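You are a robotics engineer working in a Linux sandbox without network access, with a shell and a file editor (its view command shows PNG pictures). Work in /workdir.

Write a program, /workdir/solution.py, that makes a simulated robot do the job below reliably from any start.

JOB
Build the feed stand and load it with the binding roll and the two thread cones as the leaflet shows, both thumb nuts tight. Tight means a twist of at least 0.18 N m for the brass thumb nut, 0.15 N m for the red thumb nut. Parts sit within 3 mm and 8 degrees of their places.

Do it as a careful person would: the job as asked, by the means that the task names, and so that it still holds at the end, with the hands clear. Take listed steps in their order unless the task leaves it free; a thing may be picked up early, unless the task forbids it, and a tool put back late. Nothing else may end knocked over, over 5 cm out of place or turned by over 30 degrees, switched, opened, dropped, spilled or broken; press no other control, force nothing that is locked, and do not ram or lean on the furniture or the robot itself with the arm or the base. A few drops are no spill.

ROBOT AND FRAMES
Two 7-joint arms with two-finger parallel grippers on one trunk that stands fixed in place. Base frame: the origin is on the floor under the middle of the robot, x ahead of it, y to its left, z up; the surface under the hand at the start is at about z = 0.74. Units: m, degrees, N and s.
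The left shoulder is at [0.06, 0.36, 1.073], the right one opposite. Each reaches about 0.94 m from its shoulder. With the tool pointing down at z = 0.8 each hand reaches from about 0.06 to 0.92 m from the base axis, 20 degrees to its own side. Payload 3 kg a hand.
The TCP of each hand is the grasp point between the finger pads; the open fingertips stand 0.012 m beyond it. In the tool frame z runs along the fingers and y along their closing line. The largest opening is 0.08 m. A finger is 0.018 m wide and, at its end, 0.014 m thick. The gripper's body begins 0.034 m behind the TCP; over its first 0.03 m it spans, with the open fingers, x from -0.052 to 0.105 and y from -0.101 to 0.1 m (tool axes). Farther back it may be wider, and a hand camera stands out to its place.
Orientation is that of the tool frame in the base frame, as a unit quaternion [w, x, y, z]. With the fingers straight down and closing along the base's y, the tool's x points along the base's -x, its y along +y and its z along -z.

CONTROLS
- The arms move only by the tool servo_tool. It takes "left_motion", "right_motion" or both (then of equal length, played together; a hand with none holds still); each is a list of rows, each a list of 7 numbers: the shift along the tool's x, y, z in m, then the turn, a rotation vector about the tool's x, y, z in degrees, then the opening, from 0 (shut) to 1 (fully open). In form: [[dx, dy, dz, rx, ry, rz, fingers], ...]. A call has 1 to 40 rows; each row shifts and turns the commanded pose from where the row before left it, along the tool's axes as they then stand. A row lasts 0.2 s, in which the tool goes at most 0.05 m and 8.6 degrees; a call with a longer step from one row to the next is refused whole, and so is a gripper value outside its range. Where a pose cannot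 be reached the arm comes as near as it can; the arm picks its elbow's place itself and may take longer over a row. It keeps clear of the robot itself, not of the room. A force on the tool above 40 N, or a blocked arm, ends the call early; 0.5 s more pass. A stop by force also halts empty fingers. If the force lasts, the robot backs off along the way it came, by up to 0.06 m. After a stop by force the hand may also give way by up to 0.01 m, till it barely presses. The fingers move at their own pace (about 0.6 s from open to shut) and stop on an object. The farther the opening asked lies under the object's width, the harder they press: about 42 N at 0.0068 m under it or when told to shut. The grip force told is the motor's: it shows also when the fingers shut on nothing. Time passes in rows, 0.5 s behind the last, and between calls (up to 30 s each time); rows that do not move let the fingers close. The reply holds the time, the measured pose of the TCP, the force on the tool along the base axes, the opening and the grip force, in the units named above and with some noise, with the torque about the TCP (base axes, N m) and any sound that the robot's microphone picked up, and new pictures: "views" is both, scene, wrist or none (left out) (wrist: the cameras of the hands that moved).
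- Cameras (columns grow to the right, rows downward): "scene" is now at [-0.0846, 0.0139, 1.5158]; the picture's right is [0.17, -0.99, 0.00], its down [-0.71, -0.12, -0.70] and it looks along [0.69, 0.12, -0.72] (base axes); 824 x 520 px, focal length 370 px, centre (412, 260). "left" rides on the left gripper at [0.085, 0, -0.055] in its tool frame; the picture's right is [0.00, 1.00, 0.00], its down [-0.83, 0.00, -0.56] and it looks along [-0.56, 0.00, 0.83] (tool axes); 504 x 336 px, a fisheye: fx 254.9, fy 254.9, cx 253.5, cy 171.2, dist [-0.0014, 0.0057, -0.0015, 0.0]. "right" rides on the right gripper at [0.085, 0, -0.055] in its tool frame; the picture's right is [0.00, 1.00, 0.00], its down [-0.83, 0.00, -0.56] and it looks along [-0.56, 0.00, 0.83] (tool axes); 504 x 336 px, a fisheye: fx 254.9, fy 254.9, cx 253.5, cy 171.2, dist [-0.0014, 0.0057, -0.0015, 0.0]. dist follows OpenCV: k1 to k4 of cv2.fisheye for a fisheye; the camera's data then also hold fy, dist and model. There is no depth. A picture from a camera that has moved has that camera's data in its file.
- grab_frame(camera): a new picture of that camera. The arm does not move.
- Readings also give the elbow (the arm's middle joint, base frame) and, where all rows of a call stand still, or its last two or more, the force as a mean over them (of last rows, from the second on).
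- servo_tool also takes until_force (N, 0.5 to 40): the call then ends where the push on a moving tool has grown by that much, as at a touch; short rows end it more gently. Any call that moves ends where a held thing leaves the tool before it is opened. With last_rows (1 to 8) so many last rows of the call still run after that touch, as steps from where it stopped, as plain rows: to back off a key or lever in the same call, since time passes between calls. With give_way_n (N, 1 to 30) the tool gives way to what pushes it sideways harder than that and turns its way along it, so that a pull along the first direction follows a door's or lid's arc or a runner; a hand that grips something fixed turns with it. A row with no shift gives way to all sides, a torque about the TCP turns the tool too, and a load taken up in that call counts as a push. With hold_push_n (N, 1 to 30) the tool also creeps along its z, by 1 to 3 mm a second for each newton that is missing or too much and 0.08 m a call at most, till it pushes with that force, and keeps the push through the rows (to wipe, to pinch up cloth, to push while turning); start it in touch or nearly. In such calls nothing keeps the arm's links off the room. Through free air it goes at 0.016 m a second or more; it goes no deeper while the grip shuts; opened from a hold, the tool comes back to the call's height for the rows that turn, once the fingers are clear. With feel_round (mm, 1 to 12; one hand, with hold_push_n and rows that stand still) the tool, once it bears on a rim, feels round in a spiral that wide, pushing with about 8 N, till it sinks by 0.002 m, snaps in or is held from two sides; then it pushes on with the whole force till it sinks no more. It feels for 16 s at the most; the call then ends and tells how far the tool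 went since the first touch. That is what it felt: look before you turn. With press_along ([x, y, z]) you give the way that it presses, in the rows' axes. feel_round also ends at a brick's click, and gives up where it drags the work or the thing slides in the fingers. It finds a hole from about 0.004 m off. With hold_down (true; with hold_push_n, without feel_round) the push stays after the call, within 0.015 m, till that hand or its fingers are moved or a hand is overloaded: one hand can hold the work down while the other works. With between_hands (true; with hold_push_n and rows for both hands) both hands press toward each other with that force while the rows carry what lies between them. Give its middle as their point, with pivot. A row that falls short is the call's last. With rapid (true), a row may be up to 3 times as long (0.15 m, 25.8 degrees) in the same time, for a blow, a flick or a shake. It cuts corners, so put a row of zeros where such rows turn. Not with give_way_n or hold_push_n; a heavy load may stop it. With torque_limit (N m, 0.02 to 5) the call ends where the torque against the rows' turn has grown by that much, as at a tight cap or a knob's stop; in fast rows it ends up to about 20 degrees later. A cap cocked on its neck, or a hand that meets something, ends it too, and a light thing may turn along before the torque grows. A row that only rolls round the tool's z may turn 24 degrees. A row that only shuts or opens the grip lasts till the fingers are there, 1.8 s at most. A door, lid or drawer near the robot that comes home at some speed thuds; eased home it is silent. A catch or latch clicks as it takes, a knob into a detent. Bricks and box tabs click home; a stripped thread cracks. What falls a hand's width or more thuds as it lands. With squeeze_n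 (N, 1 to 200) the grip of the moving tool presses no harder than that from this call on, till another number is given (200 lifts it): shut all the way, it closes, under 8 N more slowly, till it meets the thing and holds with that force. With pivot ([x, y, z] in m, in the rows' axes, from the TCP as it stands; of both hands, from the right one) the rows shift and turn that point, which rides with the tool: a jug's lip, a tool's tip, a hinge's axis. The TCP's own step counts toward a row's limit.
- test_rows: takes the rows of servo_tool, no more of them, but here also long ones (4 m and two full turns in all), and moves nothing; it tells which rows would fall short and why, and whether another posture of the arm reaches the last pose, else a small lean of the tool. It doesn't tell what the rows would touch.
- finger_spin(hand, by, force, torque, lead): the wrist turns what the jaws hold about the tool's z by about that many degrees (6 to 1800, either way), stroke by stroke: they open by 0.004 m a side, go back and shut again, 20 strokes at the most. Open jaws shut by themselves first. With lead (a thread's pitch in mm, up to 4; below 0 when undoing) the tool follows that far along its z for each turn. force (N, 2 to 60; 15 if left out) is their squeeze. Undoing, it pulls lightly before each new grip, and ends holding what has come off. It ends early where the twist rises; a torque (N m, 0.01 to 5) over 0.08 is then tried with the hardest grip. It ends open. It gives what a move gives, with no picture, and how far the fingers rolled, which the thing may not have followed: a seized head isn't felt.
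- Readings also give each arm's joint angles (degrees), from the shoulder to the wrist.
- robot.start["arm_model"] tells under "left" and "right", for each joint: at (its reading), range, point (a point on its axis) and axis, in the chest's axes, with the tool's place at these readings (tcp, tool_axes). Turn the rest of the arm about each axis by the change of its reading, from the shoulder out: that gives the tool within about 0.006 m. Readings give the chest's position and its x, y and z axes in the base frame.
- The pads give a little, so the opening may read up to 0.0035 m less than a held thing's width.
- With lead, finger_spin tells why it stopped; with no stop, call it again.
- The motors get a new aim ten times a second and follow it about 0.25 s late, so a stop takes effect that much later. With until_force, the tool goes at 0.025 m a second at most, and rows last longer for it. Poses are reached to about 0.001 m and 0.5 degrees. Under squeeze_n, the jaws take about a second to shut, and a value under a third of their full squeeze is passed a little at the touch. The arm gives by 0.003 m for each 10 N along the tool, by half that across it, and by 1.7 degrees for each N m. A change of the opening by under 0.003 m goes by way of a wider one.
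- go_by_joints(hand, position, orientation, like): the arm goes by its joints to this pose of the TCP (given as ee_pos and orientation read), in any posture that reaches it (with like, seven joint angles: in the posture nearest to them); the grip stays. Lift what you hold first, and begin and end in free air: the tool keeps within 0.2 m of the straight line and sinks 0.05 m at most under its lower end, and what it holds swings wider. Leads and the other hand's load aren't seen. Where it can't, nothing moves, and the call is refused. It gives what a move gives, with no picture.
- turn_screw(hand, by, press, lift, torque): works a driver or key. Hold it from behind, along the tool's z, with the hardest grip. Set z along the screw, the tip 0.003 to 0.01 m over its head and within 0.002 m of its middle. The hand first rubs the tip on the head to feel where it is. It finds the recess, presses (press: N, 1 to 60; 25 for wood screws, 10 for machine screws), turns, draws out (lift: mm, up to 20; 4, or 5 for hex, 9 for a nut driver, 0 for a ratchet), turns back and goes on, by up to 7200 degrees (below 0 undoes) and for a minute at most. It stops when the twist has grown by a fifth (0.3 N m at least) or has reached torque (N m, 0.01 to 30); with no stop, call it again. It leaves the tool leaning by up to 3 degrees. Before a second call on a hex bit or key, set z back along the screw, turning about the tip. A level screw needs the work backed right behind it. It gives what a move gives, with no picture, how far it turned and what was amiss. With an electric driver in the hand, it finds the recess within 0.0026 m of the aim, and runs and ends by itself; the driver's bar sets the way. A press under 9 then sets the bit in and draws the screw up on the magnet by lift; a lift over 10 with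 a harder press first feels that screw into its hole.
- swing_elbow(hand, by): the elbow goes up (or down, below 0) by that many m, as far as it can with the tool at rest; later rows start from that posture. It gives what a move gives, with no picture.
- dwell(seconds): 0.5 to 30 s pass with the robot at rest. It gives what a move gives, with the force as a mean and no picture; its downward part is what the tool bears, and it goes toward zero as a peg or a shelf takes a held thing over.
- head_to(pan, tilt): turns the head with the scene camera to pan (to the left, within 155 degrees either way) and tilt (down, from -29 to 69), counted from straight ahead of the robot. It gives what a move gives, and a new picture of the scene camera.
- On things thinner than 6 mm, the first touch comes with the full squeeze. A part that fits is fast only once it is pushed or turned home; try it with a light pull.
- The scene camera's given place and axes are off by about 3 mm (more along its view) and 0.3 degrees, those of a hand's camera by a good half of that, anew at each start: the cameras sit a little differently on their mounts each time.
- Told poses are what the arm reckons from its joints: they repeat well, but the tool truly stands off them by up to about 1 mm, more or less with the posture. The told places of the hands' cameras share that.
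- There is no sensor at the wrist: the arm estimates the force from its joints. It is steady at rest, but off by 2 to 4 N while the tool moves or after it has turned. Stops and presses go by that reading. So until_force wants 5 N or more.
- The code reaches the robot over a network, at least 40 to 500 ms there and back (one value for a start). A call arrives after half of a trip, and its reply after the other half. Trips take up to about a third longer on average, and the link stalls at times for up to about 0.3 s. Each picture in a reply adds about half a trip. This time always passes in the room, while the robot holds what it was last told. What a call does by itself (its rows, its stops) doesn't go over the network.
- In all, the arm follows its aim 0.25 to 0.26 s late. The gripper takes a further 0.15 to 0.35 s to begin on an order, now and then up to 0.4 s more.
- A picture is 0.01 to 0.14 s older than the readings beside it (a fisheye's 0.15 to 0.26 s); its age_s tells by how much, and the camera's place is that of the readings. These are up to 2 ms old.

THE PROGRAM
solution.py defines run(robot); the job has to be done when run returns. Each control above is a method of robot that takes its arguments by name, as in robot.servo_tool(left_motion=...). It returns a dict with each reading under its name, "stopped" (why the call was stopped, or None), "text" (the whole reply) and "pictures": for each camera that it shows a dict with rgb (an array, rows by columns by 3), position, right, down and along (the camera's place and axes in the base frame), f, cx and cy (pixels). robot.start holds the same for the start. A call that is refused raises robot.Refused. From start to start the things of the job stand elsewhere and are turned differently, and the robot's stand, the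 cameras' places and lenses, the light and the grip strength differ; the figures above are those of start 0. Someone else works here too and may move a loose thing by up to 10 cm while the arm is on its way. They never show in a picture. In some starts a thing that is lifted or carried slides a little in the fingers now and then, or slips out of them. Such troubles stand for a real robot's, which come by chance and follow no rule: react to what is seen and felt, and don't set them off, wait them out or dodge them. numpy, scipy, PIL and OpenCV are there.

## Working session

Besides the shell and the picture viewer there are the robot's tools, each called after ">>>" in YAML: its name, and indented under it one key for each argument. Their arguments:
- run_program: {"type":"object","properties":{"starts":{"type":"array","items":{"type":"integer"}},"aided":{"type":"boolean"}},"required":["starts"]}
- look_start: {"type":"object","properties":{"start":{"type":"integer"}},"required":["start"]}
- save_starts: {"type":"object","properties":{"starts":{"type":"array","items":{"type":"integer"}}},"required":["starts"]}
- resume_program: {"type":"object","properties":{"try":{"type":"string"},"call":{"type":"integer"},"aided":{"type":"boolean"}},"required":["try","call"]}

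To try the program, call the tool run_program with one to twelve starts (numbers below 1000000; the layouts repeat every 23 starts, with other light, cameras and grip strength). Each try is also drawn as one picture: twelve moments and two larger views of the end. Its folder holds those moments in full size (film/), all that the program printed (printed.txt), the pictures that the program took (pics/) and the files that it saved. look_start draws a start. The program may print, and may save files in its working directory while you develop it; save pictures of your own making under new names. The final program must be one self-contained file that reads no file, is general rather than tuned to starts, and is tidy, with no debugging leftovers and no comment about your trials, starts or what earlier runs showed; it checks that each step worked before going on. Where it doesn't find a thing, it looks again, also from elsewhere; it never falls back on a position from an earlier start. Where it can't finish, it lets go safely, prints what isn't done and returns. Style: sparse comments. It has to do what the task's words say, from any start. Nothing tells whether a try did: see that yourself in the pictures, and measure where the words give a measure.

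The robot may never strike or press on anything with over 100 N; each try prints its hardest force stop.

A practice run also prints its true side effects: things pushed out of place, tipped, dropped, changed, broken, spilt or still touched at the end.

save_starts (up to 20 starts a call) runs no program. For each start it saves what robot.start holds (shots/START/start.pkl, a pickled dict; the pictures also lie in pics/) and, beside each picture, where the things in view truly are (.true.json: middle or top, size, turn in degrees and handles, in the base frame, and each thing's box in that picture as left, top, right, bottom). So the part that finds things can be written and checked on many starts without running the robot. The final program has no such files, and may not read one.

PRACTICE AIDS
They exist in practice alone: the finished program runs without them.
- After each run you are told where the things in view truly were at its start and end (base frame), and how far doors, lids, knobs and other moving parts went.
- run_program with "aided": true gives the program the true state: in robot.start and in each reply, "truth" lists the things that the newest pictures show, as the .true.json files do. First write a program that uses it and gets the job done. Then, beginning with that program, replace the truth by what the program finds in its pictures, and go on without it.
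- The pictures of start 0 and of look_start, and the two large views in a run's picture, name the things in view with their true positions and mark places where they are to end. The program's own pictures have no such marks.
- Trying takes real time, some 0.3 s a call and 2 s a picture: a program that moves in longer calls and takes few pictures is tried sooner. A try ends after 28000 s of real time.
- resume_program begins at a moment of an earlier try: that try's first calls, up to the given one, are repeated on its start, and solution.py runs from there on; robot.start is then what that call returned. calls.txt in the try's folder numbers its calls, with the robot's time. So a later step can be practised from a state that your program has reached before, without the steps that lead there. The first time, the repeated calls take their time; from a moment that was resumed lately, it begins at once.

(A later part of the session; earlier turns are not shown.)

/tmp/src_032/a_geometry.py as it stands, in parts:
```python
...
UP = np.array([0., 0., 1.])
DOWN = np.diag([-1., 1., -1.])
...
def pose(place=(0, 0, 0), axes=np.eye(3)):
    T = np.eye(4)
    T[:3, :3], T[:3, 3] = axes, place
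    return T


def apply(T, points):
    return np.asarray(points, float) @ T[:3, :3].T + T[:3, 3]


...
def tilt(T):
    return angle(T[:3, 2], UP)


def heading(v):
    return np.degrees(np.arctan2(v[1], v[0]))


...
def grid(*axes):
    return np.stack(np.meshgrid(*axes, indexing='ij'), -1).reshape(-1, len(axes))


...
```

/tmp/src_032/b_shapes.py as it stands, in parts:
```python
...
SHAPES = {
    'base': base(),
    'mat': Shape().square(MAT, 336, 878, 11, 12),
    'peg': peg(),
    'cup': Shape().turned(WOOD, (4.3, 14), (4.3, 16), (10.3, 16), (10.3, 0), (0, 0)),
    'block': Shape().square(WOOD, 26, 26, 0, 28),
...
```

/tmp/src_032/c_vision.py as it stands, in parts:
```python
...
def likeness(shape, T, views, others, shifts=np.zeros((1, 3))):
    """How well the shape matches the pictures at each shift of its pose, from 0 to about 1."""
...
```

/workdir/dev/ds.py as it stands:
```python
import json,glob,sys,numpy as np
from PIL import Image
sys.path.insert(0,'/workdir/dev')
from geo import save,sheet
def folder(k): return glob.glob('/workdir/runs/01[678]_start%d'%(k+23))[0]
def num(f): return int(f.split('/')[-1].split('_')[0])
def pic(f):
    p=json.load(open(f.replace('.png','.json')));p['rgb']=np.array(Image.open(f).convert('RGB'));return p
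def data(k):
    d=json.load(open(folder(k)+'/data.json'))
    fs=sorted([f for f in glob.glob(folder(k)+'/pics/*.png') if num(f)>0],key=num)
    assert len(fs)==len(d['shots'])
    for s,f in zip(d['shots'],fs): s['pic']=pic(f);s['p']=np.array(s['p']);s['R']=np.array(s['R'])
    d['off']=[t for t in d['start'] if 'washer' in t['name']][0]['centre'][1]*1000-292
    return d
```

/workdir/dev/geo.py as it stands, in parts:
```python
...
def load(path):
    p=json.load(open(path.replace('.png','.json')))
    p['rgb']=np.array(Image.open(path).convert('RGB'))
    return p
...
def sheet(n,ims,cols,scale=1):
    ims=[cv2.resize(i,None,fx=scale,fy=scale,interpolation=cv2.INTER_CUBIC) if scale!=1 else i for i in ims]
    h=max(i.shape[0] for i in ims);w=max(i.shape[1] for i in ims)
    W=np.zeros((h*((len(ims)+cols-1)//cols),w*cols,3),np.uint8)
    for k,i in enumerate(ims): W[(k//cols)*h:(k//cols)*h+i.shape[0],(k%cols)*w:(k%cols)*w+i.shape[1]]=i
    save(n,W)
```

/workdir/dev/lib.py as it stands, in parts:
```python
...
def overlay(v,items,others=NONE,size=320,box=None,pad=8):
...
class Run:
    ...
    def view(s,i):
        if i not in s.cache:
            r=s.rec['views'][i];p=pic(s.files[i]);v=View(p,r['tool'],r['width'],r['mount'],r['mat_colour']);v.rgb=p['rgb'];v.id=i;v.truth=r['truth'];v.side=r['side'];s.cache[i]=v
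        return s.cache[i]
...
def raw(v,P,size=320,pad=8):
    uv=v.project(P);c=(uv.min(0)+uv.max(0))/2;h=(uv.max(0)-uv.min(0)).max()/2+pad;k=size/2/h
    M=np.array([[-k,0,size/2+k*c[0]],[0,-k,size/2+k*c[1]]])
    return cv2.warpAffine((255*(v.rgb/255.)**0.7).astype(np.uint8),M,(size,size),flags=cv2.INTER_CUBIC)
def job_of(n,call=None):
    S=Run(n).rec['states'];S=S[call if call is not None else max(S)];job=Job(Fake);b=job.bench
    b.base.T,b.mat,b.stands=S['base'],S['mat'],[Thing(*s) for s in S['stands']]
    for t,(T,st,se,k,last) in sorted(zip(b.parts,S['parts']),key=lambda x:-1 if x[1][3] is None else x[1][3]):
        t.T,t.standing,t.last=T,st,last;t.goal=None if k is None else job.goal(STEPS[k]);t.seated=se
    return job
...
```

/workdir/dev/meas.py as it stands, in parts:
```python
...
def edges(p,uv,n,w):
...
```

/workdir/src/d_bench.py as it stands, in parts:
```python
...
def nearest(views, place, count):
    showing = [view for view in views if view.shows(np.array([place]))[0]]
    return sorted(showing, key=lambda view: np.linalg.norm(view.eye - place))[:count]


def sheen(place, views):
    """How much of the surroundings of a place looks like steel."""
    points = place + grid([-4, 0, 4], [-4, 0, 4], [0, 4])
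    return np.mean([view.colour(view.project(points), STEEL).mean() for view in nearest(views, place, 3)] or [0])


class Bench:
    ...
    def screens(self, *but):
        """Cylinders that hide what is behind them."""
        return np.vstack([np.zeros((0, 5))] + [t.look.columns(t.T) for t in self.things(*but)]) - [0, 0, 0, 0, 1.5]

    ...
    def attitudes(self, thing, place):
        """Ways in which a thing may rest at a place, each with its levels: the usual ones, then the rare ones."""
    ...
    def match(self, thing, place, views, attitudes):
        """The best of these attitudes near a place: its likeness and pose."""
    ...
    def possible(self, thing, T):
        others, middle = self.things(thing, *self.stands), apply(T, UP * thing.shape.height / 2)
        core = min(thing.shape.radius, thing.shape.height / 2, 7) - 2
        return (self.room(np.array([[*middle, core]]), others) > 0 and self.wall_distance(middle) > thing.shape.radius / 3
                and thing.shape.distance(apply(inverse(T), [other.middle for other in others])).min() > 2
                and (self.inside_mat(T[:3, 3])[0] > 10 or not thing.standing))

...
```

```bash
cd /workdir/dev; export OMP_NUM_THREADS=1; cat > t96.py <<'E'
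from lib import *
def setup(n,call,name,lo,hi):
    job=job_of(n,call);r=Run(n);t=[p for p in job.bench.parts if p.name==name and p.last is not None and not p.seated][0];t.T=None
    return job,t,[r.view(i) for i in sorted(r.files) if lo<=i<=hi]
if __name__=='__main__':
    ims=[]
    for n,call,name,lo,hi,T in [('033_17',135,'spring',136,142,pose((653,322,761))),('033_3',151,'spring',152,157,pose((683,252,799))),('033_20',None,'spring',0,0,None)][:2]:
        job,t,V=setup(n,call,name,lo,hi);b=job.bench;mid=apply(T,UP*8)
        print(n,[v.id for v in V],'like',likeness(t.shape,T,V,b.screens(t)),'sheen',sheen(mid,V),'possible',b.possible(t,T),[[round(float(x),1) for x in w[0][1]] for w in b.attitudes(t,mid)])
        s,F=b.match(t,mid,V,b.attitudes(t,mid)[0]);print(s,F[:3,3])
        P=apply(T,t.shape.edges[:,:3]);ims+=[raw(v,P,250,14) for v in nearest(V,mid,4)]
    r=Run('033_20')
    for f in r.fits:
        if f['name']=='plate' and 245<=f['call']<=251:
            print(f['kind'],f['call'],f['score'],tilt(f['T']));v=r.view(f['views'][-1]);P=apply(f['T'],SHAPES['plate'].edges[:,:3]);ims+=[raw(v,P,250,14),overlay(v,[(SHAPES['plate'],f['T'])],f['others'],250,P,14)]
    job,t,V=setup('033_10',613,'guide',614,622)
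    ims+=[raw(v,np.array([852,132,765])+grid([-70,30],[-60,60],[0]),250,5) for v in nearest(V,np.array([852,132,765]),3)]
    job,t,V=setup('033_12',73,'white flange',74,78)
    ims+=[raw(v,np.array([781,291,780])+grid([-70,70],[-70,70],[0]),250,5) for v in nearest(V,np.array([781,291,780]),2)]
    sheet('show',ims,5)
E
python t96.py 2>&1 | head -20
```

```text
033_17 [138, 139, 142] like [0.77593156] sheen 0.16649373 possible True [[752.0, 760.7], [752.0, 760.7]]
0.17824342277076444 [653.22091679 322.91039247 761.39641856]
033_3 [154, 155, 156, 157] like [0.99306139] sheen 0.18043888 possible True [[752.0, 764.0, 799.2], [752.0, 764.0]]
0.0 [663. 232. 752.]
inspect 247 0.3734774283179037 28.41028118393051
```

View /workdir/pics/show.png

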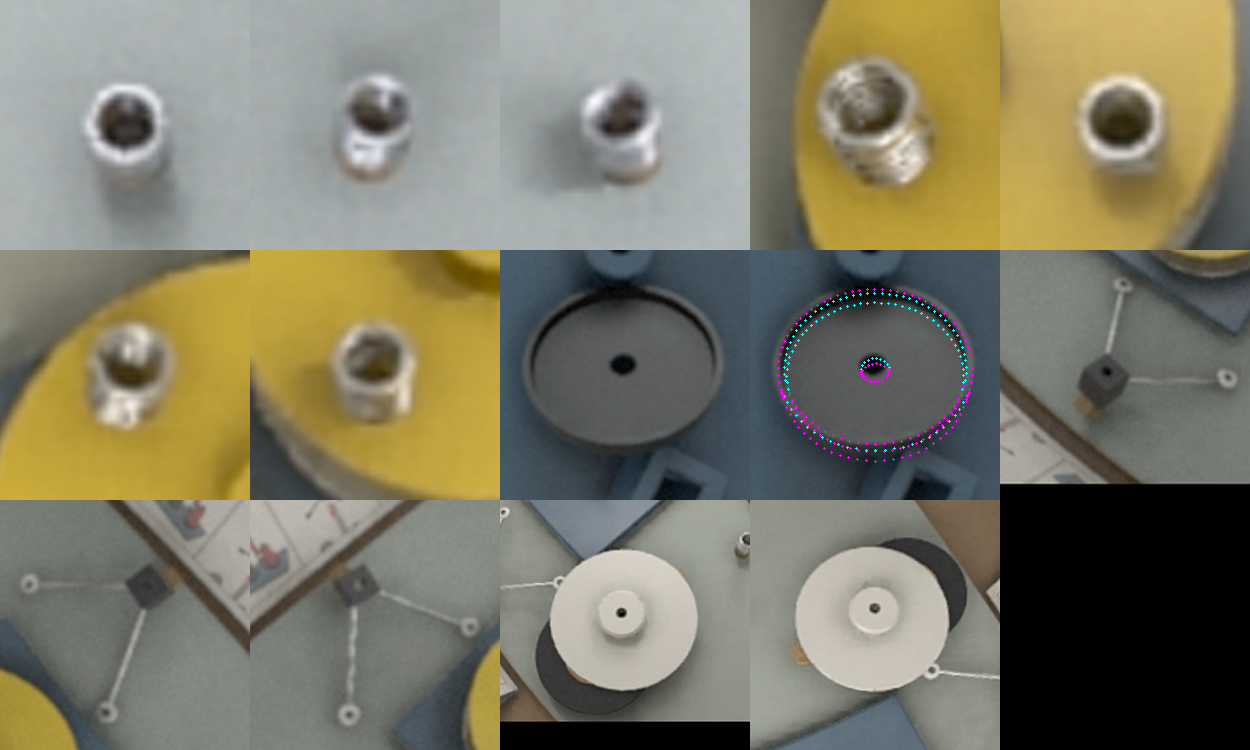

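```bash
cd /workdir/dev; export OMP_NUM_THREADS=1; cat > t97.py <<'E'
from lib import *
r=Run('033_13')
for m in r.rec['moves']:
    if 112<=m[0]<=123: print(m[0],m[1],np.round(m[3][:3,3]),round(heading((m[3][:3,:3]@DOWN)[:,0])),round(tilt(m[3])),m[5])
E
python t97.py; cd ..; awk '/FORCED DROP pad/{f=1} f{print} /FORCED DROP holder/{f=0}' runs/033_start13/log.txt | grep -v "hold \|host \|AIM\|entry\|down\|SOUND" | cut -c1-130 | head -64
```

```text
112 left [610. 507. 817.] 110 172 28.8
113 left [617. 480. 907.] 87 171 28.8
114 left [617. 480. 907.] 87 171 38.9
115 left [617. 480. 907.] 87 171 0.0
116 left [617. 480. 907.] 87 171 11.1
117 left [617. 480. 937.] 87 171 11.1
118 left [ 590.  370. 1120.] 0 180 11.1
119 left [ 590.  370. 1120.] 0 180 11.1
120 left [586. 466. 994.] 82 180 11.1
121 left [586. 466. 994.] 82 180 22.0
122 left [ 586.  466. 1023.] 82 180 22.0
123 left [587. 465. 993.] 82 180 22.0
 240   536 FORCED DROP pad [712.7, -65.1, 883.0]
 240   536 TROUBLE dropped
 245   550 found pad 0.73 [712.6, -61.6, 764.0] t0 False
 245   550 PLAN pad pin left cost 0.1 pitch 0 from [677.0, -60.0, 764.0] to [575.0, 50.0, 752.0]
 247   562   inspect pin [-1.7, 2.5, 0.2] [0.6, 0.9, -0.0] score 0.65 share 0.40 TRUE-est [1.2, -1.7, 0.1] tilt 0
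 249   570   inspect pin [0.8, -2.6, -1.1] [-1.1, -0.3, 0.0] score 0.68 share 0.43 TRUE-est [0.6, 0.1, 1.2] tilt 0
 252   575   grip w 7.4 (8.0) F [-0.2, -1.4, 0.6] 26.1
 257   589   touch left 0.6 F [0.9, 0.7, 1.9] z 819.7 stop
 260   593   inspect pin [3.7, -0.4, 0.2] [-0.5, -0.2, -0.0] score 0.33 share 0.04 TRUE-est [33.5, 7.1, -28.2] tilt 75
 260   593 TROUBLE the pin does not sit in its place
 268   615 streak 0.37383018685846225 [np.float64(0.750192644408059), np.float64(0.7588811523193985)]
 268   615 found pin 0.76 [569.8, 51.4, 769.6] t86 False
 268   615 PLAN pin pad right cost 1.4 pitch 0 from [713.0, -62.0, 764.0] to [665.0, -180.0, 752.0]
 270   625   inspect pad [3.0, -4.2, 17.4] [-1.6, 44.3, 1.1] score 0.95 share -0.02 TRUE-est [-0.4, 0.6, -0.3] tilt 45
 270   625 PLAN pin pad right cost 4.3 pitch 39 from [716.0, -66.0, 781.0] FETCH
 271   631   inspect pad [-0.4, -0.1, -0.1] [-0.0, -0.2, 0.0] score 0.93 share 0.37 TRUE-est [0.0, 0.7, -0.2] tilt 45
 272   635   inspect pad [0.2, 0.1, 0.4] [-0.2, 1.1, 0.1] score 0.96 share 0.23 TRUE-est [-0.2, 0.6, -0.5] tilt 45
 275   640 TROUBLE the fingers met something at the pad
 280   654 found pad 0.97 [715.6, -65.4, 781.1] t44 False
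 280   654 PLAN pin pad right cost 4.6 pitch 39 from [716.0, -65.0, 781.0] FETCH
 281   661   inspect pad [-0.5, 0.0, 0.3] [0.6, -0.4, -0.3] score 0.93 share 0.30 TRUE-est [0.1, 0.3, -0.3] tilt 45
 282   664   inspect pad [0.0, -0.0, -0.0] [0.2, 0.9, -0.1] score 0.99 share 0.26 TRUE-est [0.0, 0.4, -0.3] tilt 45
 285   669 TROUBLE the fingers met something at the pad
 290   688 found pad 0.99 [715.5, -65.3, 781.0] t44 False
 290   688 PLAN pin pad left cost 5.0 pitch 61 from [716.0, -65.0, 781.0] FETCH
 292   702   inspect pad [0.1, -0.3, -0.3] [0.1, -0.2, -0.1] score 0.92 share 0.31 TRUE-est [-0.5, 0.5, 0.3] tilt 45
 293   706   inspect pad [-0.1, 0.4, 0.6] [0.2, 0.3, -0.1] score 0.89 share 0.18 TRUE-est [-0.5, 0.1, -0.3] tilt 45
 296   712   grip w 50.0 (50.6) F [-1.4, 0.8, -1.4] 10.3
 305   736 found pad 1.0 [791.4, 309.9, 752.0] t0 False
 305   736 PLAN pin plate right cost 0.4 pitch 0 from [677.0, -60.0, 782.0] to [675.0, -190.0, 752.0]
 308   747   inspect plate [0.2, 0.1, -0.1] [0.0, -0.0, 0.0] score 0.67 share 0.16 TRUE-est [-0.2, -0.1, 0.3] tilt 0
 309   750   inspect plate [-0.0, 0.0, 0.1] [0.2, -0.1, 0.1] score 0.69 share 0.16 TRUE-est [-0.2, -0.1, 0.1] tilt 0
 312   755   grip w 59.1 (60.0) F [-0.9, -1.6, -1.5] 17.8
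 316   763   touch left 2.2 F [-1.0, -0.9, 0.8] z 766.9 stop
 319   767   inspect plate [-0.1, 0.4, -0.4] [0.0, 0.0, -0.0] score 0.80 share 0.27 TRUE-est [0.0, 0.6, 0.2] tilt 0
 319   767 PLAN pin pin right cost 13.4 pitch 61 from [570.0, 51.0, 770.0] to [575.0, -290.0, 752.0]
 320   782   inspect pin [0.3, -1.9, 0.2] [0.0, -0.3, 0.8] score 0.65 share 0.26 TRUE-est [0.6, 0.5, -6.6] tilt 76
 321   785   inspect pin [-0.1, -0.8, 0.4] [0.1, -0.3, 0.1] score 0.64 share 0.33 TRUE-est [0.8, 1.2, -7.2] tilt 76
 324   790   grip w 0.0 (8.0) F [1.0, 0.4, 0.0] 8.8
 324   790 TROUBLE the fingers missed the pin
 332   811 streak 0.374842005760086 [np.float64(0.6986019421676536), np.float64(0.7972978292136742)]
 332   811 found pin 0.8 [570.5, 52.7, 764.4] t84 False
 332   811 PLAN pin pin right cost 14.3 pitch 77 from [571.0, 53.0, 764.0] to [575.0, -290.0, 752.0]
 334   833   inspect pin [1.5, -1.1, 0.1] [0.0, -0.1, 1.0] score 0.67 share 0.27 TRUE-est [-1.3, -0.8, -2.6] tilt 76
 335   836   inspect pin [-0.2, -0.1, -0.6] [0.1, -0.5, -1.6] score 0.65 share 0.29 TRUE-est [-1.3, 0.4, -2.4] tilt 76
 338   841   grip w 0.0 (8.0) F [-1.2, 2.5, 3.4] 0.6
 338   841 TROUBLE the fingers missed the pin
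 346   864 streak 0.3775328864856188 [np.float64(0.6799989686532893), np.float64(0.7669567141578031)]
 346   864 found pin 0.77 [570.6, 49.0, 765.3] t84 False
 346   864 PLAN pin pin left cost 13.9 pitch 61 from [571.0, 49.0, 765.0] to [585.0, 440.0, 752.0]
 347   882   inspect pin [1.1, 0.2, -0.1] [0.0, -0.3, -0.2] score 0.76 share 0.32 TRUE-est [0.0, -1.1, -3.3] tilt 75
 348   886   inspect pin [3.3, -1.3, -2.3] [0.1, -0.8, 0.8] score 0.64 share 0.24 TRUE-est [-3.1, -0.4, -1.6] tilt 75
 351   891   grip w 0.0 (8.0) F [-0.4, -1.0, 4.0] 12.3
 351   891 TROUBLE the fingers missed the pin
 356   906 streak 0.3968225543895672 [np.float64(0.6809841217444715), np.float64(0.7711975092061983)]
 356   906 found pin 0.77 [570.1, 55.2, 763.5] t80 False
 356   906 PLAN pin pin right cost 14.4 pitch 70 from [570.0, 55.0, 763.0] to [575.0, -290.0, 752.0]
 358   925   inspect pin [-0.4, -2.7, -0.3] [0.0, 0.1, -1.7] score 0.59 share 0.13 TRUE-est [1.1, 2.9, -3.9] tilt 75
 359   928   inspect pin [1.2, 3.9, -1.5] [0.1, -1.0, -0.1] score 0.66 share 0.15 TRUE-est [0.1, -0.8, -3.1] tilt 75
 362   933   grip w 6.7 (8.0) F [0.3, 1.0, 3.0] 25.8
 366   946   touch left 2.1 F [0.9, 0.4, 3.5] z 799.2 
 369   950   inspect pin [3.7, 4.4, -0.0] [-0.2, -0.2, -0.0] score 0.21 share -0.01 TRUE-est [35.3, 6.5, -38.3] tilt 90
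 369   950 TROUBLE the pin does not sit in its place
 376   971 streak 0.3205890699389228 [np.float64(0.5674458916443139), np.float64(0.5260142479123547)]
```

```bash
cd /workdir; awk '/FORCED DROP mast/{f=1} f{print}' runs/033_start15/log.txt | grep -v "stroke\|SOUND\|inspect" | cut -c1-150 | head -50; echo; grep -A14 "PLAN red nut" runs/033_start13/log.txt | grep -v "inspect\|stroke" | cut -c1-130 | head -30
```

```text
 420   975 FORCED DROP mast [845.6, -338.3, 993.7]
 420   975 TROUBLE dropped
 425   988 streak 0.05299859405486109 []
 425   988 found mast 0.65 [844.9, -337.8, 752.0] t0 False
 425   988 PLAN holder mast right cost 0.8 pitch 0 from [845.0, -338.0, 752.0] to [575.0, 60.0, 752.0]
 430  1003   grip w 11.8 (12.0) F [0.9, 1.7, 0.5] 34.9
 432  1009   hold firm [0.2, -0.1, 0.1] [0.0, 0.1, -0.0] slid [0.2, 0.0, 0.1] [-0.0, 2.2, 0.0] [0.14, 0.18]  
 434  1012   touch left 2.1 F [-1.3, -0.2, 4.7] z 909.6 
 437  1017 PLAN holder holder right cost 18.7 pitch 70 from [932.0, -394.0, 757.0] to [635.0, -328.0, 769.0]
 439  1031 PLAN holder holder right cost 15.9 pitch 117 from [900.0, -382.0, 757.0] to [675.0, -313.0, 769.0]
 444  1054   grip w 33.8 (29.0) F [1.0, 0.1, -1.5] 20.5
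 446  1060   hold firm [-0.1, 0.1, 0.3] [-0.1, -0.3, 0.1] slid [-1.6, 0.3, 2.3] [-0.2, -0.1, 0.2] [0.16, 0.18]  TRUE-est [0.6, -0.7, -0.2] tilt 96
 448  1064   touch left 2.2 F [-0.7, 0.3, 0.4] z 776.4 stop
 451  1068 PLAN holder holder right cost 4.0 pitch 39 from [676.0, -312.0, 769.0] 
 456  1084   grip w 29.1 (29.0) F [-0.5, -0.7, 0.1] 20.7
 458  1094   hold firm [0.0, 0.0, -0.1] [-0.0, 0.1, 0.0] slid [4.2, 0.1, -5.1] [-0.0, 2.4, 0.0] [0.01, 0.0]  TRUE-est [-0.1, -0.8, -0.4] tilt 1
 458  1094   host base [0.0, 0.8, -0.0] [-0.0, -0.0, 0.1] share 0.75 at [694.7, 61.0, 752.1] t0.1
 458  1094   host pin [-0.5, 0.1, 0.1] [-0.1, -0.4, 0.0] share 0.71 at [677.0, -60.1, 762.8] t0.8
 460  1095   AIM holder true miss [0.53, 1.71] tool [-0.55, -1.66] believed [-0.25, 0.93] tilt 2
 461  1098   entry left 0.3 F [-0.4, 0.3, -0.6] z 873.0 
 463  1102   down left 2.2 F [-1.1, 0.5, 4.0] z 825.4 
 466  1108   onpost holder [0.1, -0.1, -0.5] t0.8 score 0.70 share 0.54 TRUE-est [0.2, -0.4, 1.4] tilt 0
 466  1108 PLAN black cone black cone right cost 0.6 pitch 0 from [568.0, -372.0, 754.0] 
 471  1121   grip w 36.6 (37.0) F [-1.4, -1.5, -0.8] 21.0
 475  1128 FORCED DROP black cone [611.6, -206.9, 953.5]
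 475  1128 TROUBLE dropped
 480  1142 found black cone 0.87 [629.1, -224.4, 778.7] t96 False
 480  1142 PLAN black cone black cone right cost 4.6 pitch 52 from [629.0, -224.0, 779.0] 
 485  1168   grip w 36.3 (37.0) F [-1.0, 1.3, -0.5] 22.6
 487  1176   hold firm [0.1, -0.2, 0.1] [0.0, -0.2, -0.0] slid [-0.5, -0.3, 1.3] [0.1, -2.1, -0.1] [0.15, 0.16]  TRUE-est [-0.4, -0.2, -1.0] tilt 1
 487  1176   host base [0.0, 0.0, 0.0] [0.0, 0.0, 0.0] share 0.00 at [694.7, 61.0, 752.1] t0.1
 487  1176 TROUBLE the base is not where it was
 489  1182   hold firm [-0.1, 0.0, 0.2] [-0.0, -0.3, 0.0] slid [-0.7, -0.0, 1.4] [0.0, -2.1, -0.0] [0.12, 0.12]  TRUE-est [-0.5, 0.2, -1.0] tilt 0
 491  1185   touch left 2.5 F [0.4, 0.3, 4.0] z 833.0 
 496  1193 PLAN black cone black cone right cost 0.1 pitch 0 from [645.0, -290.0, 752.0] 
 501  1209   grip w 36.9 (37.0) F [-0.2, -0.6, 0.2] 19.4
 503  1214   hold firm [-0.0, -0.3, -0.6] [0.2, 0.1, 0.0] slid [0.0, -0.4, -0.7] [0.2, 0.0, 0.0] [0.16, 0.16]  TRUE-est [0.3, -0.1, -0.7] tilt 0
 503  1214   host base [-0.2, -0.4, 0.0] [-0.0, 0.0, -0.0] share 0.74 at [694.5, 60.6, 752.1] t0.1
 503  1214   host pin [0.3, -0.3, 0.0] [0.2, 0.2, 0.0] share 0.82 at [676.3, 38.5, 763.3] t0.7
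 505  1216   AIM black cone true miss [0.22, -0.59] tool [-0.11, -0.62] believed [1.39, -1.68] tilt 1
 506  1219   entry left 0.8 F [0.9, 0.5, 1.6] z 921.0 
 508  1223   down left 2.5 F [0.4, -0.1, 2.4] z 873.2 
 511  1228   onpost black cone [0.6, -0.7, -0.2] t0.3 score 0.83 share 0.47 TRUE-est [-0.2, 0.5, 0.9] tilt 0
 511  1228 PLAN red cone red cone right cost 0.0 pitch 0 from [667.0, -191.0, 753.0] 
 516  1240   grip w 36.9 (37.0) F [-0.7, 0.6, 1.7] 20.2
 518  1244   hold firm [-0.8, -0.6, -0.3] [0.3, -0.3, -0.0] slid [-0.2, -0.7, -1.1] [0.4, 0.5, -0.0] [0.17, 0.17]  TRUE-est [-0.0, 0.3, 0.6] tilt 1
 518  1244   host base [0.1, -1.6, -0.1] [-0.0, 0.0, -0.1] share 0.76 at [694.6, 59.0, 752.0] t0.1
 518  1244   host pin [0.2, -0.3, 0.0] [0.3, 0.1, -0.0] share 0.50 at [676.5, -62.1, 762.8] t0.6
 520  1246   AIM red cone true miss [-0.52, -0.19] tool [0.52, -0.19] believed [-0.54, 0.41] tilt 1
 521  1249   entry left 0.2 F [-3.2, -0.3, 0.9] z 921.2 

 607  1528 PLAN red nut red nut right cost 7.2 pitch 25 from [845.0, -109.0, 752.0] to [675.0, -170.0, 752.0]
 613  1543   grip w 24.6 (25.0) F [-0.2, -0.5, 0.1] 20.2
 615  1550   hold firm [0.2, -0.1, 0.5] [0.0, -0.0, -0.0] slid [-4.5, 0.1, 4.8] [-0.0, 7.6, -0.0] [-0.01, 0.07] SLID 
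 615  1550 TROUBLE the red nut would not go to its place
 617  1556   hold firm [-0.0, -0.0, -0.1] [0.0, -0.1, -0.0] slid [3.1, 0.0, -4.6] [-0.0, -8.3, 0.0] [0.04, 0.06]  
 619  1560   touch left 0.9 F [-0.7, -0.3, 0.8] z 770.2 stop
 624  1568 PLAN red nut red nut right cost 1.7 pitch 0 from [608.0, -285.0, 751.0] 
 629  1580   grip w 25.3 (25.0) F [0.1, 0.6, 0.8] 19.2
 631  1586   hold firm [-0.2, -0.0, -0.5] [0.0, -0.1, 0.0] slid [0.1, -0.0, -0.8] [0.0, -0.4, 0.0] [0.08, 0.08]  
 631  1586   host base [-1.0, -0.5, 0.2] [-0.0, 0.0, -0.1] share 0.74 at [694.3, 59.9, 751.7] t0.1
 631  1586   host mast [-2.9, -0.2, 0.1] [0.1, -1.0, -0.3] share 0.69 at [739.9, -11.8, 762.2] t0.0
 633  1590   touch left 2.6 F [-0.8, -0.9, 4.6] z 958.6 
 649  1624   host base [0.4, -0.0, 0.3] [0.0, -0.0, 0.0] share 0.72 at [694.7, 59.9, 752.0] t0.1
 649  1624   host mast [0.5, 0.5, -0.0] [-0.1, 0.2, -0.2] share 0.67 at [740.3, -11.8, 762.5] t0.2
 649  1624   onpost red nut [0.5, -0.0, 6.3] t0.1 score 0.75 share 0.59 
```

```bash
cd /workdir; awk '/PLAN mast/{f=1} f{print}' runs/033_start15/log.txt | grep -v "stroke\|SOUND\|inspect\|grip\|twist" | cut -c1-140 | head -44; echo; awk '/PLAN mast/{f=1} f{print}' runs/033_start3/log.txt | grep  "host mast\|onpost\|down\|entry\|DROP" | cut -c1-140 | head -16; echo; awk '/SKIPPED black/{f=1} f{print}' runs/033_start17/log.txt | grep "PLAN\|found\|TROUB" | cut -c1-140 | head -16
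```

```text
 526  1258 PLAN mast mast right cost 0.4 pitch 0 from [575.0, 60.0, 752.0] 
 533  1274   hold firm [-1.1, 0.2, -0.5] [-0.1, -0.3, 0.0] slid [-0.5, 0.2, -2.3] [-0.1, -0.0, 0.0] [0.24, 0.24]  
 533  1274   host base [-0.2, 1.4, 0.1] [-0.0, 0.0, 0.1] share 0.92 at [694.4, 60.4, 752.1] t0.1
 535  1279   entry left 0.3 F [-0.2, 1.0, 1.2] z 946.5 
 537  1282   down left 1.1 F [0.4, 1.7, 1.0] z 922.4 
 540  1286   onpost mast [-0.3, -0.2, -1.3] t0.4 score 0.63 share 0.67 
 540  1286 PLAN guide guide left cost 1.8 pitch 17 from [863.0, 181.0, 763.0] 
 551  1311 FORCED DROP guide [841.2, 149.6, 896.1]
 551  1311 TROUBLE dropped
 556  1329 found guide 0.75 [840.0, 149.3, 752.0] t0 False
 556  1329 PLAN guide guide left cost 2.9 pitch 9 from [840.0, 149.0, 752.0] 
 563  1348   hold firm [0.0, 0.0, 0.1] [0.0, 0.0, -0.0] slid [3.6, -0.0, -5.4] [-0.0, 13.1, 0.0] [-0.02, 0.05]  
 563  1348   host base [-0.1, -0.7, -0.1] [-0.0, -0.0, 0.1] share 0.79 at [694.3, 59.6, 752.0] t0.1
 563  1348   host mast [-1.5, -0.1, -0.0] [0.0, -0.5, -0.1] share 0.70 at [740.3, -11.7, 762.8] t0.3
 565  1352   entry left 1.9 F [-0.2, 1.0, 1.9] z 947.2 
 567  1355   down left 12.6 F [0.6, -0.4, -0.2] z 945.1 stop
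 570  1360   onpost guide [0.0, -0.1, -1.0] t0.2 score 0.29 share 0.15 
 570  1360 TROUBLE the guide does not sit in its place
 574  1372   host base [-0.3, 0.8, -0.4] [-0.0, -0.0, -0.0] share 0.79 at [694.0, 60.4, 751.6] t0.1
 574  1372   host mast [1.6, 0.4, 0.0] [-0.1, 0.5, -0.0] share 0.61 at [739.8, -11.0, 762.4] t0.5
 574  1372   onpost guide [-0.3, 0.1, 8.8] t0.6 score 0.52 share 0.29 
 574  1372 PLAN guide guide right cost 1.1 pitch 0 from [740.0, -10.0, 921.0] 
 576  1379 PLAN guide guide right cost 0.5 pitch 0 from [737.0, -10.0, 928.0] 
 583  1394   hold firm [0.4, -0.1, 0.3] [0.1, -0.2, -0.0] slid [0.7, 0.0, -0.6] [-0.1, -2.0, -0.1] [0.07, 0.15]  
 583  1394   host base [0.4, 0.5, 0.2] [-0.0, -0.0, -0.1] share 0.82 at [694.3, 60.9, 751.8] t0.1
 583  1394   host mast [1.4, -0.1, -0.0] [0.0, 0.5, 0.3] share 0.68 at [740.1, -10.6, 762.7] t0.9
 585  1398   entry left 10.7 F [-0.1, 1.3, 1.9] z 956.8 stop
 586  1399   hold firm [-0.3, 0.0, 0.1] [0.0, -0.9, -0.1] slid [0.3, 0.1, -0.9] [-0.1, -1.9, -0.2] [0.12, 0.15]  
 586  1399   host base [0.1, -0.5, 0.2] [-0.0, 0.0, 0.0] share 0.80 at [694.4, 60.4, 751.9] t0.2
 586  1399   host mast [-0.5, 0.1, -0.0] [-0.0, -0.2, 0.2] share 0.71 at [740.2, -11.1, 762.8] t0.7
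 588  1404   entry left 0.5 F [0.2, -1.6, -0.2] z 946.1 
 590  1406   down left 3.0 F [0.0, 0.5, 3.8] z 936.5 
 593  1411   onpost guide [-1.3, 0.2, 1.2] t0.6 score 0.96 share 0.52 
 593  1411 PLAN red nut red nut right cost 1.7 pitch 0 from [637.0, -388.0, 745.0] 
 595  1417 PLAN red nut red nut right cost 5.4 pitch 9 from [637.0, -393.0, 740.0] to [675.0, -170.0, 752.0]
 597  1425 PLAN red nut red nut right cost 1.4 pitch 0 from [637.0, -393.0, 740.0] 
 606  1448   hold firm [0.1, -0.0, 0.2] [0.0, -0.1, 0.0] slid [0.1, -0.0, 0.1] [0.0, -0.5, 0.0] [0.08, 0.08]  
 606  1448   host base [-0.8, -0.3, 0.5] [-0.0, 0.0, 0.0] share 0.70 at [693.6, 60.1, 752.4] t0.2
 606  1448   host mast [-1.7, 0.1, 0.0] [-0.0, -0.6, 0.3] share 0.64 at [739.5, -11.4, 763.3] t0.4
 608  1452   touch left 2.1 F [-0.1, 0.8, 3.9] z 959.4 
 624  1485   host base [0.2, -0.1, -0.2] [-0.0, -0.0, 0.0] share 0.73 at [693.8, 59.9, 752.2] t0.2
 624  1485   host mast [-0.1, -0.9, 0.0] [0.3, -0.0, -0.1] share 0.72 at [739.7, -11.4, 763.2] t0.2
 624  1485   onpost red nut [0.4, 0.2, 5.2] t0.1 score 0.73 share 0.56 
 640  1520   host base [0.3, 0.1, -0.1] [-0.0, -0.0, -0.1] share 0.77 at [694.1, 59.9, 752.1] t0.2

 432  1133 FORCED DROP mast [845.1, -288.4, 985.1]
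 446  1167   entry left 0.6 F [1.8, 1.3, -0.7] z 945.1 
 448  1169   down left 1.4 F [-1.3, 0.5, 1.0] z 921.9 
 451  1174   onpost mast [-0.4, -0.3, 0.6] t0.4 score 0.65 share 0.80 
 460  1195   host mast [-0.4, -0.7, -0.0] [0.2, -0.1, -0.2] share 0.72 at [741.2, 38.4, 764.9] t0.2
 462  1199   entry left 1.0 F [0.1, -1.0, -1.4] z 947.9 
 464  1201   down left 1.9 F [-0.9, 0.9, 6.2] z 937.2 
 467  1206   onpost guide [0.1, -0.0, 1.2] t0.1 score 0.58 share 0.67 
 478  1235 FORCED DROP red nut [733.8, -310.5, 875.8]
 504  1310   host mast [-0.0, -0.8, -0.0] [0.3, -0.0, 0.2] share 0.70 at [741.1, 38.4, 764.6] t0.1
 522  1346   host mast [-0.6, 0.3, -0.0] [-0.1, -0.2, 0.0] share 0.72 at [741.2, 38.6, 764.7] t0.2
 522  1346   onpost red nut [0.0, -0.2, 4.6] t0.2 score 0.82 share 0.65 
 538  1380   host mast [0.3, 0.1, 0.0] [-0.0, 0.1, 0.1] share 0.71 at [741.0, 38.6, 764.6] t0.1
 538  1380   onpost red nut [0.0, -0.1, 2.4] t0.1 score 0.84 share 0.66 
 549  1406   host mast [0.0, 0.3, -0.0] [-0.1, 0.0, -0.3] share 0.75 at [741.3, 38.5, 764.6] t0.2
 549  1406   onpost red nut [-0.1, -0.3, 0.8] t0.2 score 0.85 share 0.68 

 467  1499 PLAN red cone red cone right cost 0.0 pitch 0 from [781.0, -425.0, 741.0] 
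 483  1534 PLAN mast none
 483  1534 TROUBLE there is no way to take the mast
 490  1556 found mast 0.58 [593.0, 26.4, 758.0] t89 False
 496  1578 found mast 0.58 [590.1, -142.1, 764.2] t91 False
 502  1599 found mast 0.92 [592.6, 25.8, 758.0] t89 False
 502  1599 PLAN mast none
 502  1599 TROUBLE there is no way to take the mast
 509  1622 found mast 0.57 [592.9, 26.0, 758.0] t89 False
 515  1644 found mast 0.57 [592.8, 26.4, 758.0] t89 False
 515  1644 PLAN mast none
 515  1644 TROUBLE there is no way to take the mast
 522  1668 found mast 0.58 [592.7, 26.2, 758.0] t89 False
 522  1668 PLAN mast none
 522  1668 TROUBLE there is no way to take the mast
 528  1692 found mast 0.56 [593.1, 25.8, 758.0] t89 False
```

```bash
cd /workdir/dev; cat > t98.py <<'E'
from lib import *
for d in sorted(glob.glob('/workdir/runs/03[013]_*')):
    rec=pickle.load(open(d+'/rec.pkl','rb'));V=rec['views'];out=[]
    for i in sorted(V):
        L=[t for t in V[i]['truth'] or [] if 'mast' in t['name'] and abs(t['centre'][0]-.74)<.01 and t['centre'][2]>.84]
        if L: out.append('%d:%d,%d t%d y%d'%(i,round(L[0]['centre'][0]*1000),round(L[0]['centre'][2]*1000),L[0]['tilt'],L[0].get('yaw',L[0].get('turn',0))))
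    if out: print(d[-11:],' | '.join(out[-6:]))
print(L)
E
python t98.py 2>&1 | head -40; ls /workdir/runs/033_start15 | head
```

```text
030_start15 466:740,854 t0 y-2 | 482:740,854 t0 y-1 | 493:740,854 t0 y-1 | 504:740,854 t0 y-2 | 515:740,854 t0 y-2 | 534:740,854 t0 y-2
030_start38 435:741,854 t0 y-90 | 436:741,854 t0 y-90 | 437:741,854 t0 y-90 | 438:741,854 t0 y-90
030_start41 465:740,854 t0 y-90 | 466:740,854 t0 y-90
033_start15 651:741,854 t0 y-91 | 662:741,854 t0 y-91 | 673:741,854 t0 y-91 | 684:741,854 t0 y-90 | 695:741,854 t0 y-92 | 714:739,855 t1 y-90
[]
calls.txt
film
film.png
log.txt
pics
printed.txt
rec.pkl
solution.py
```

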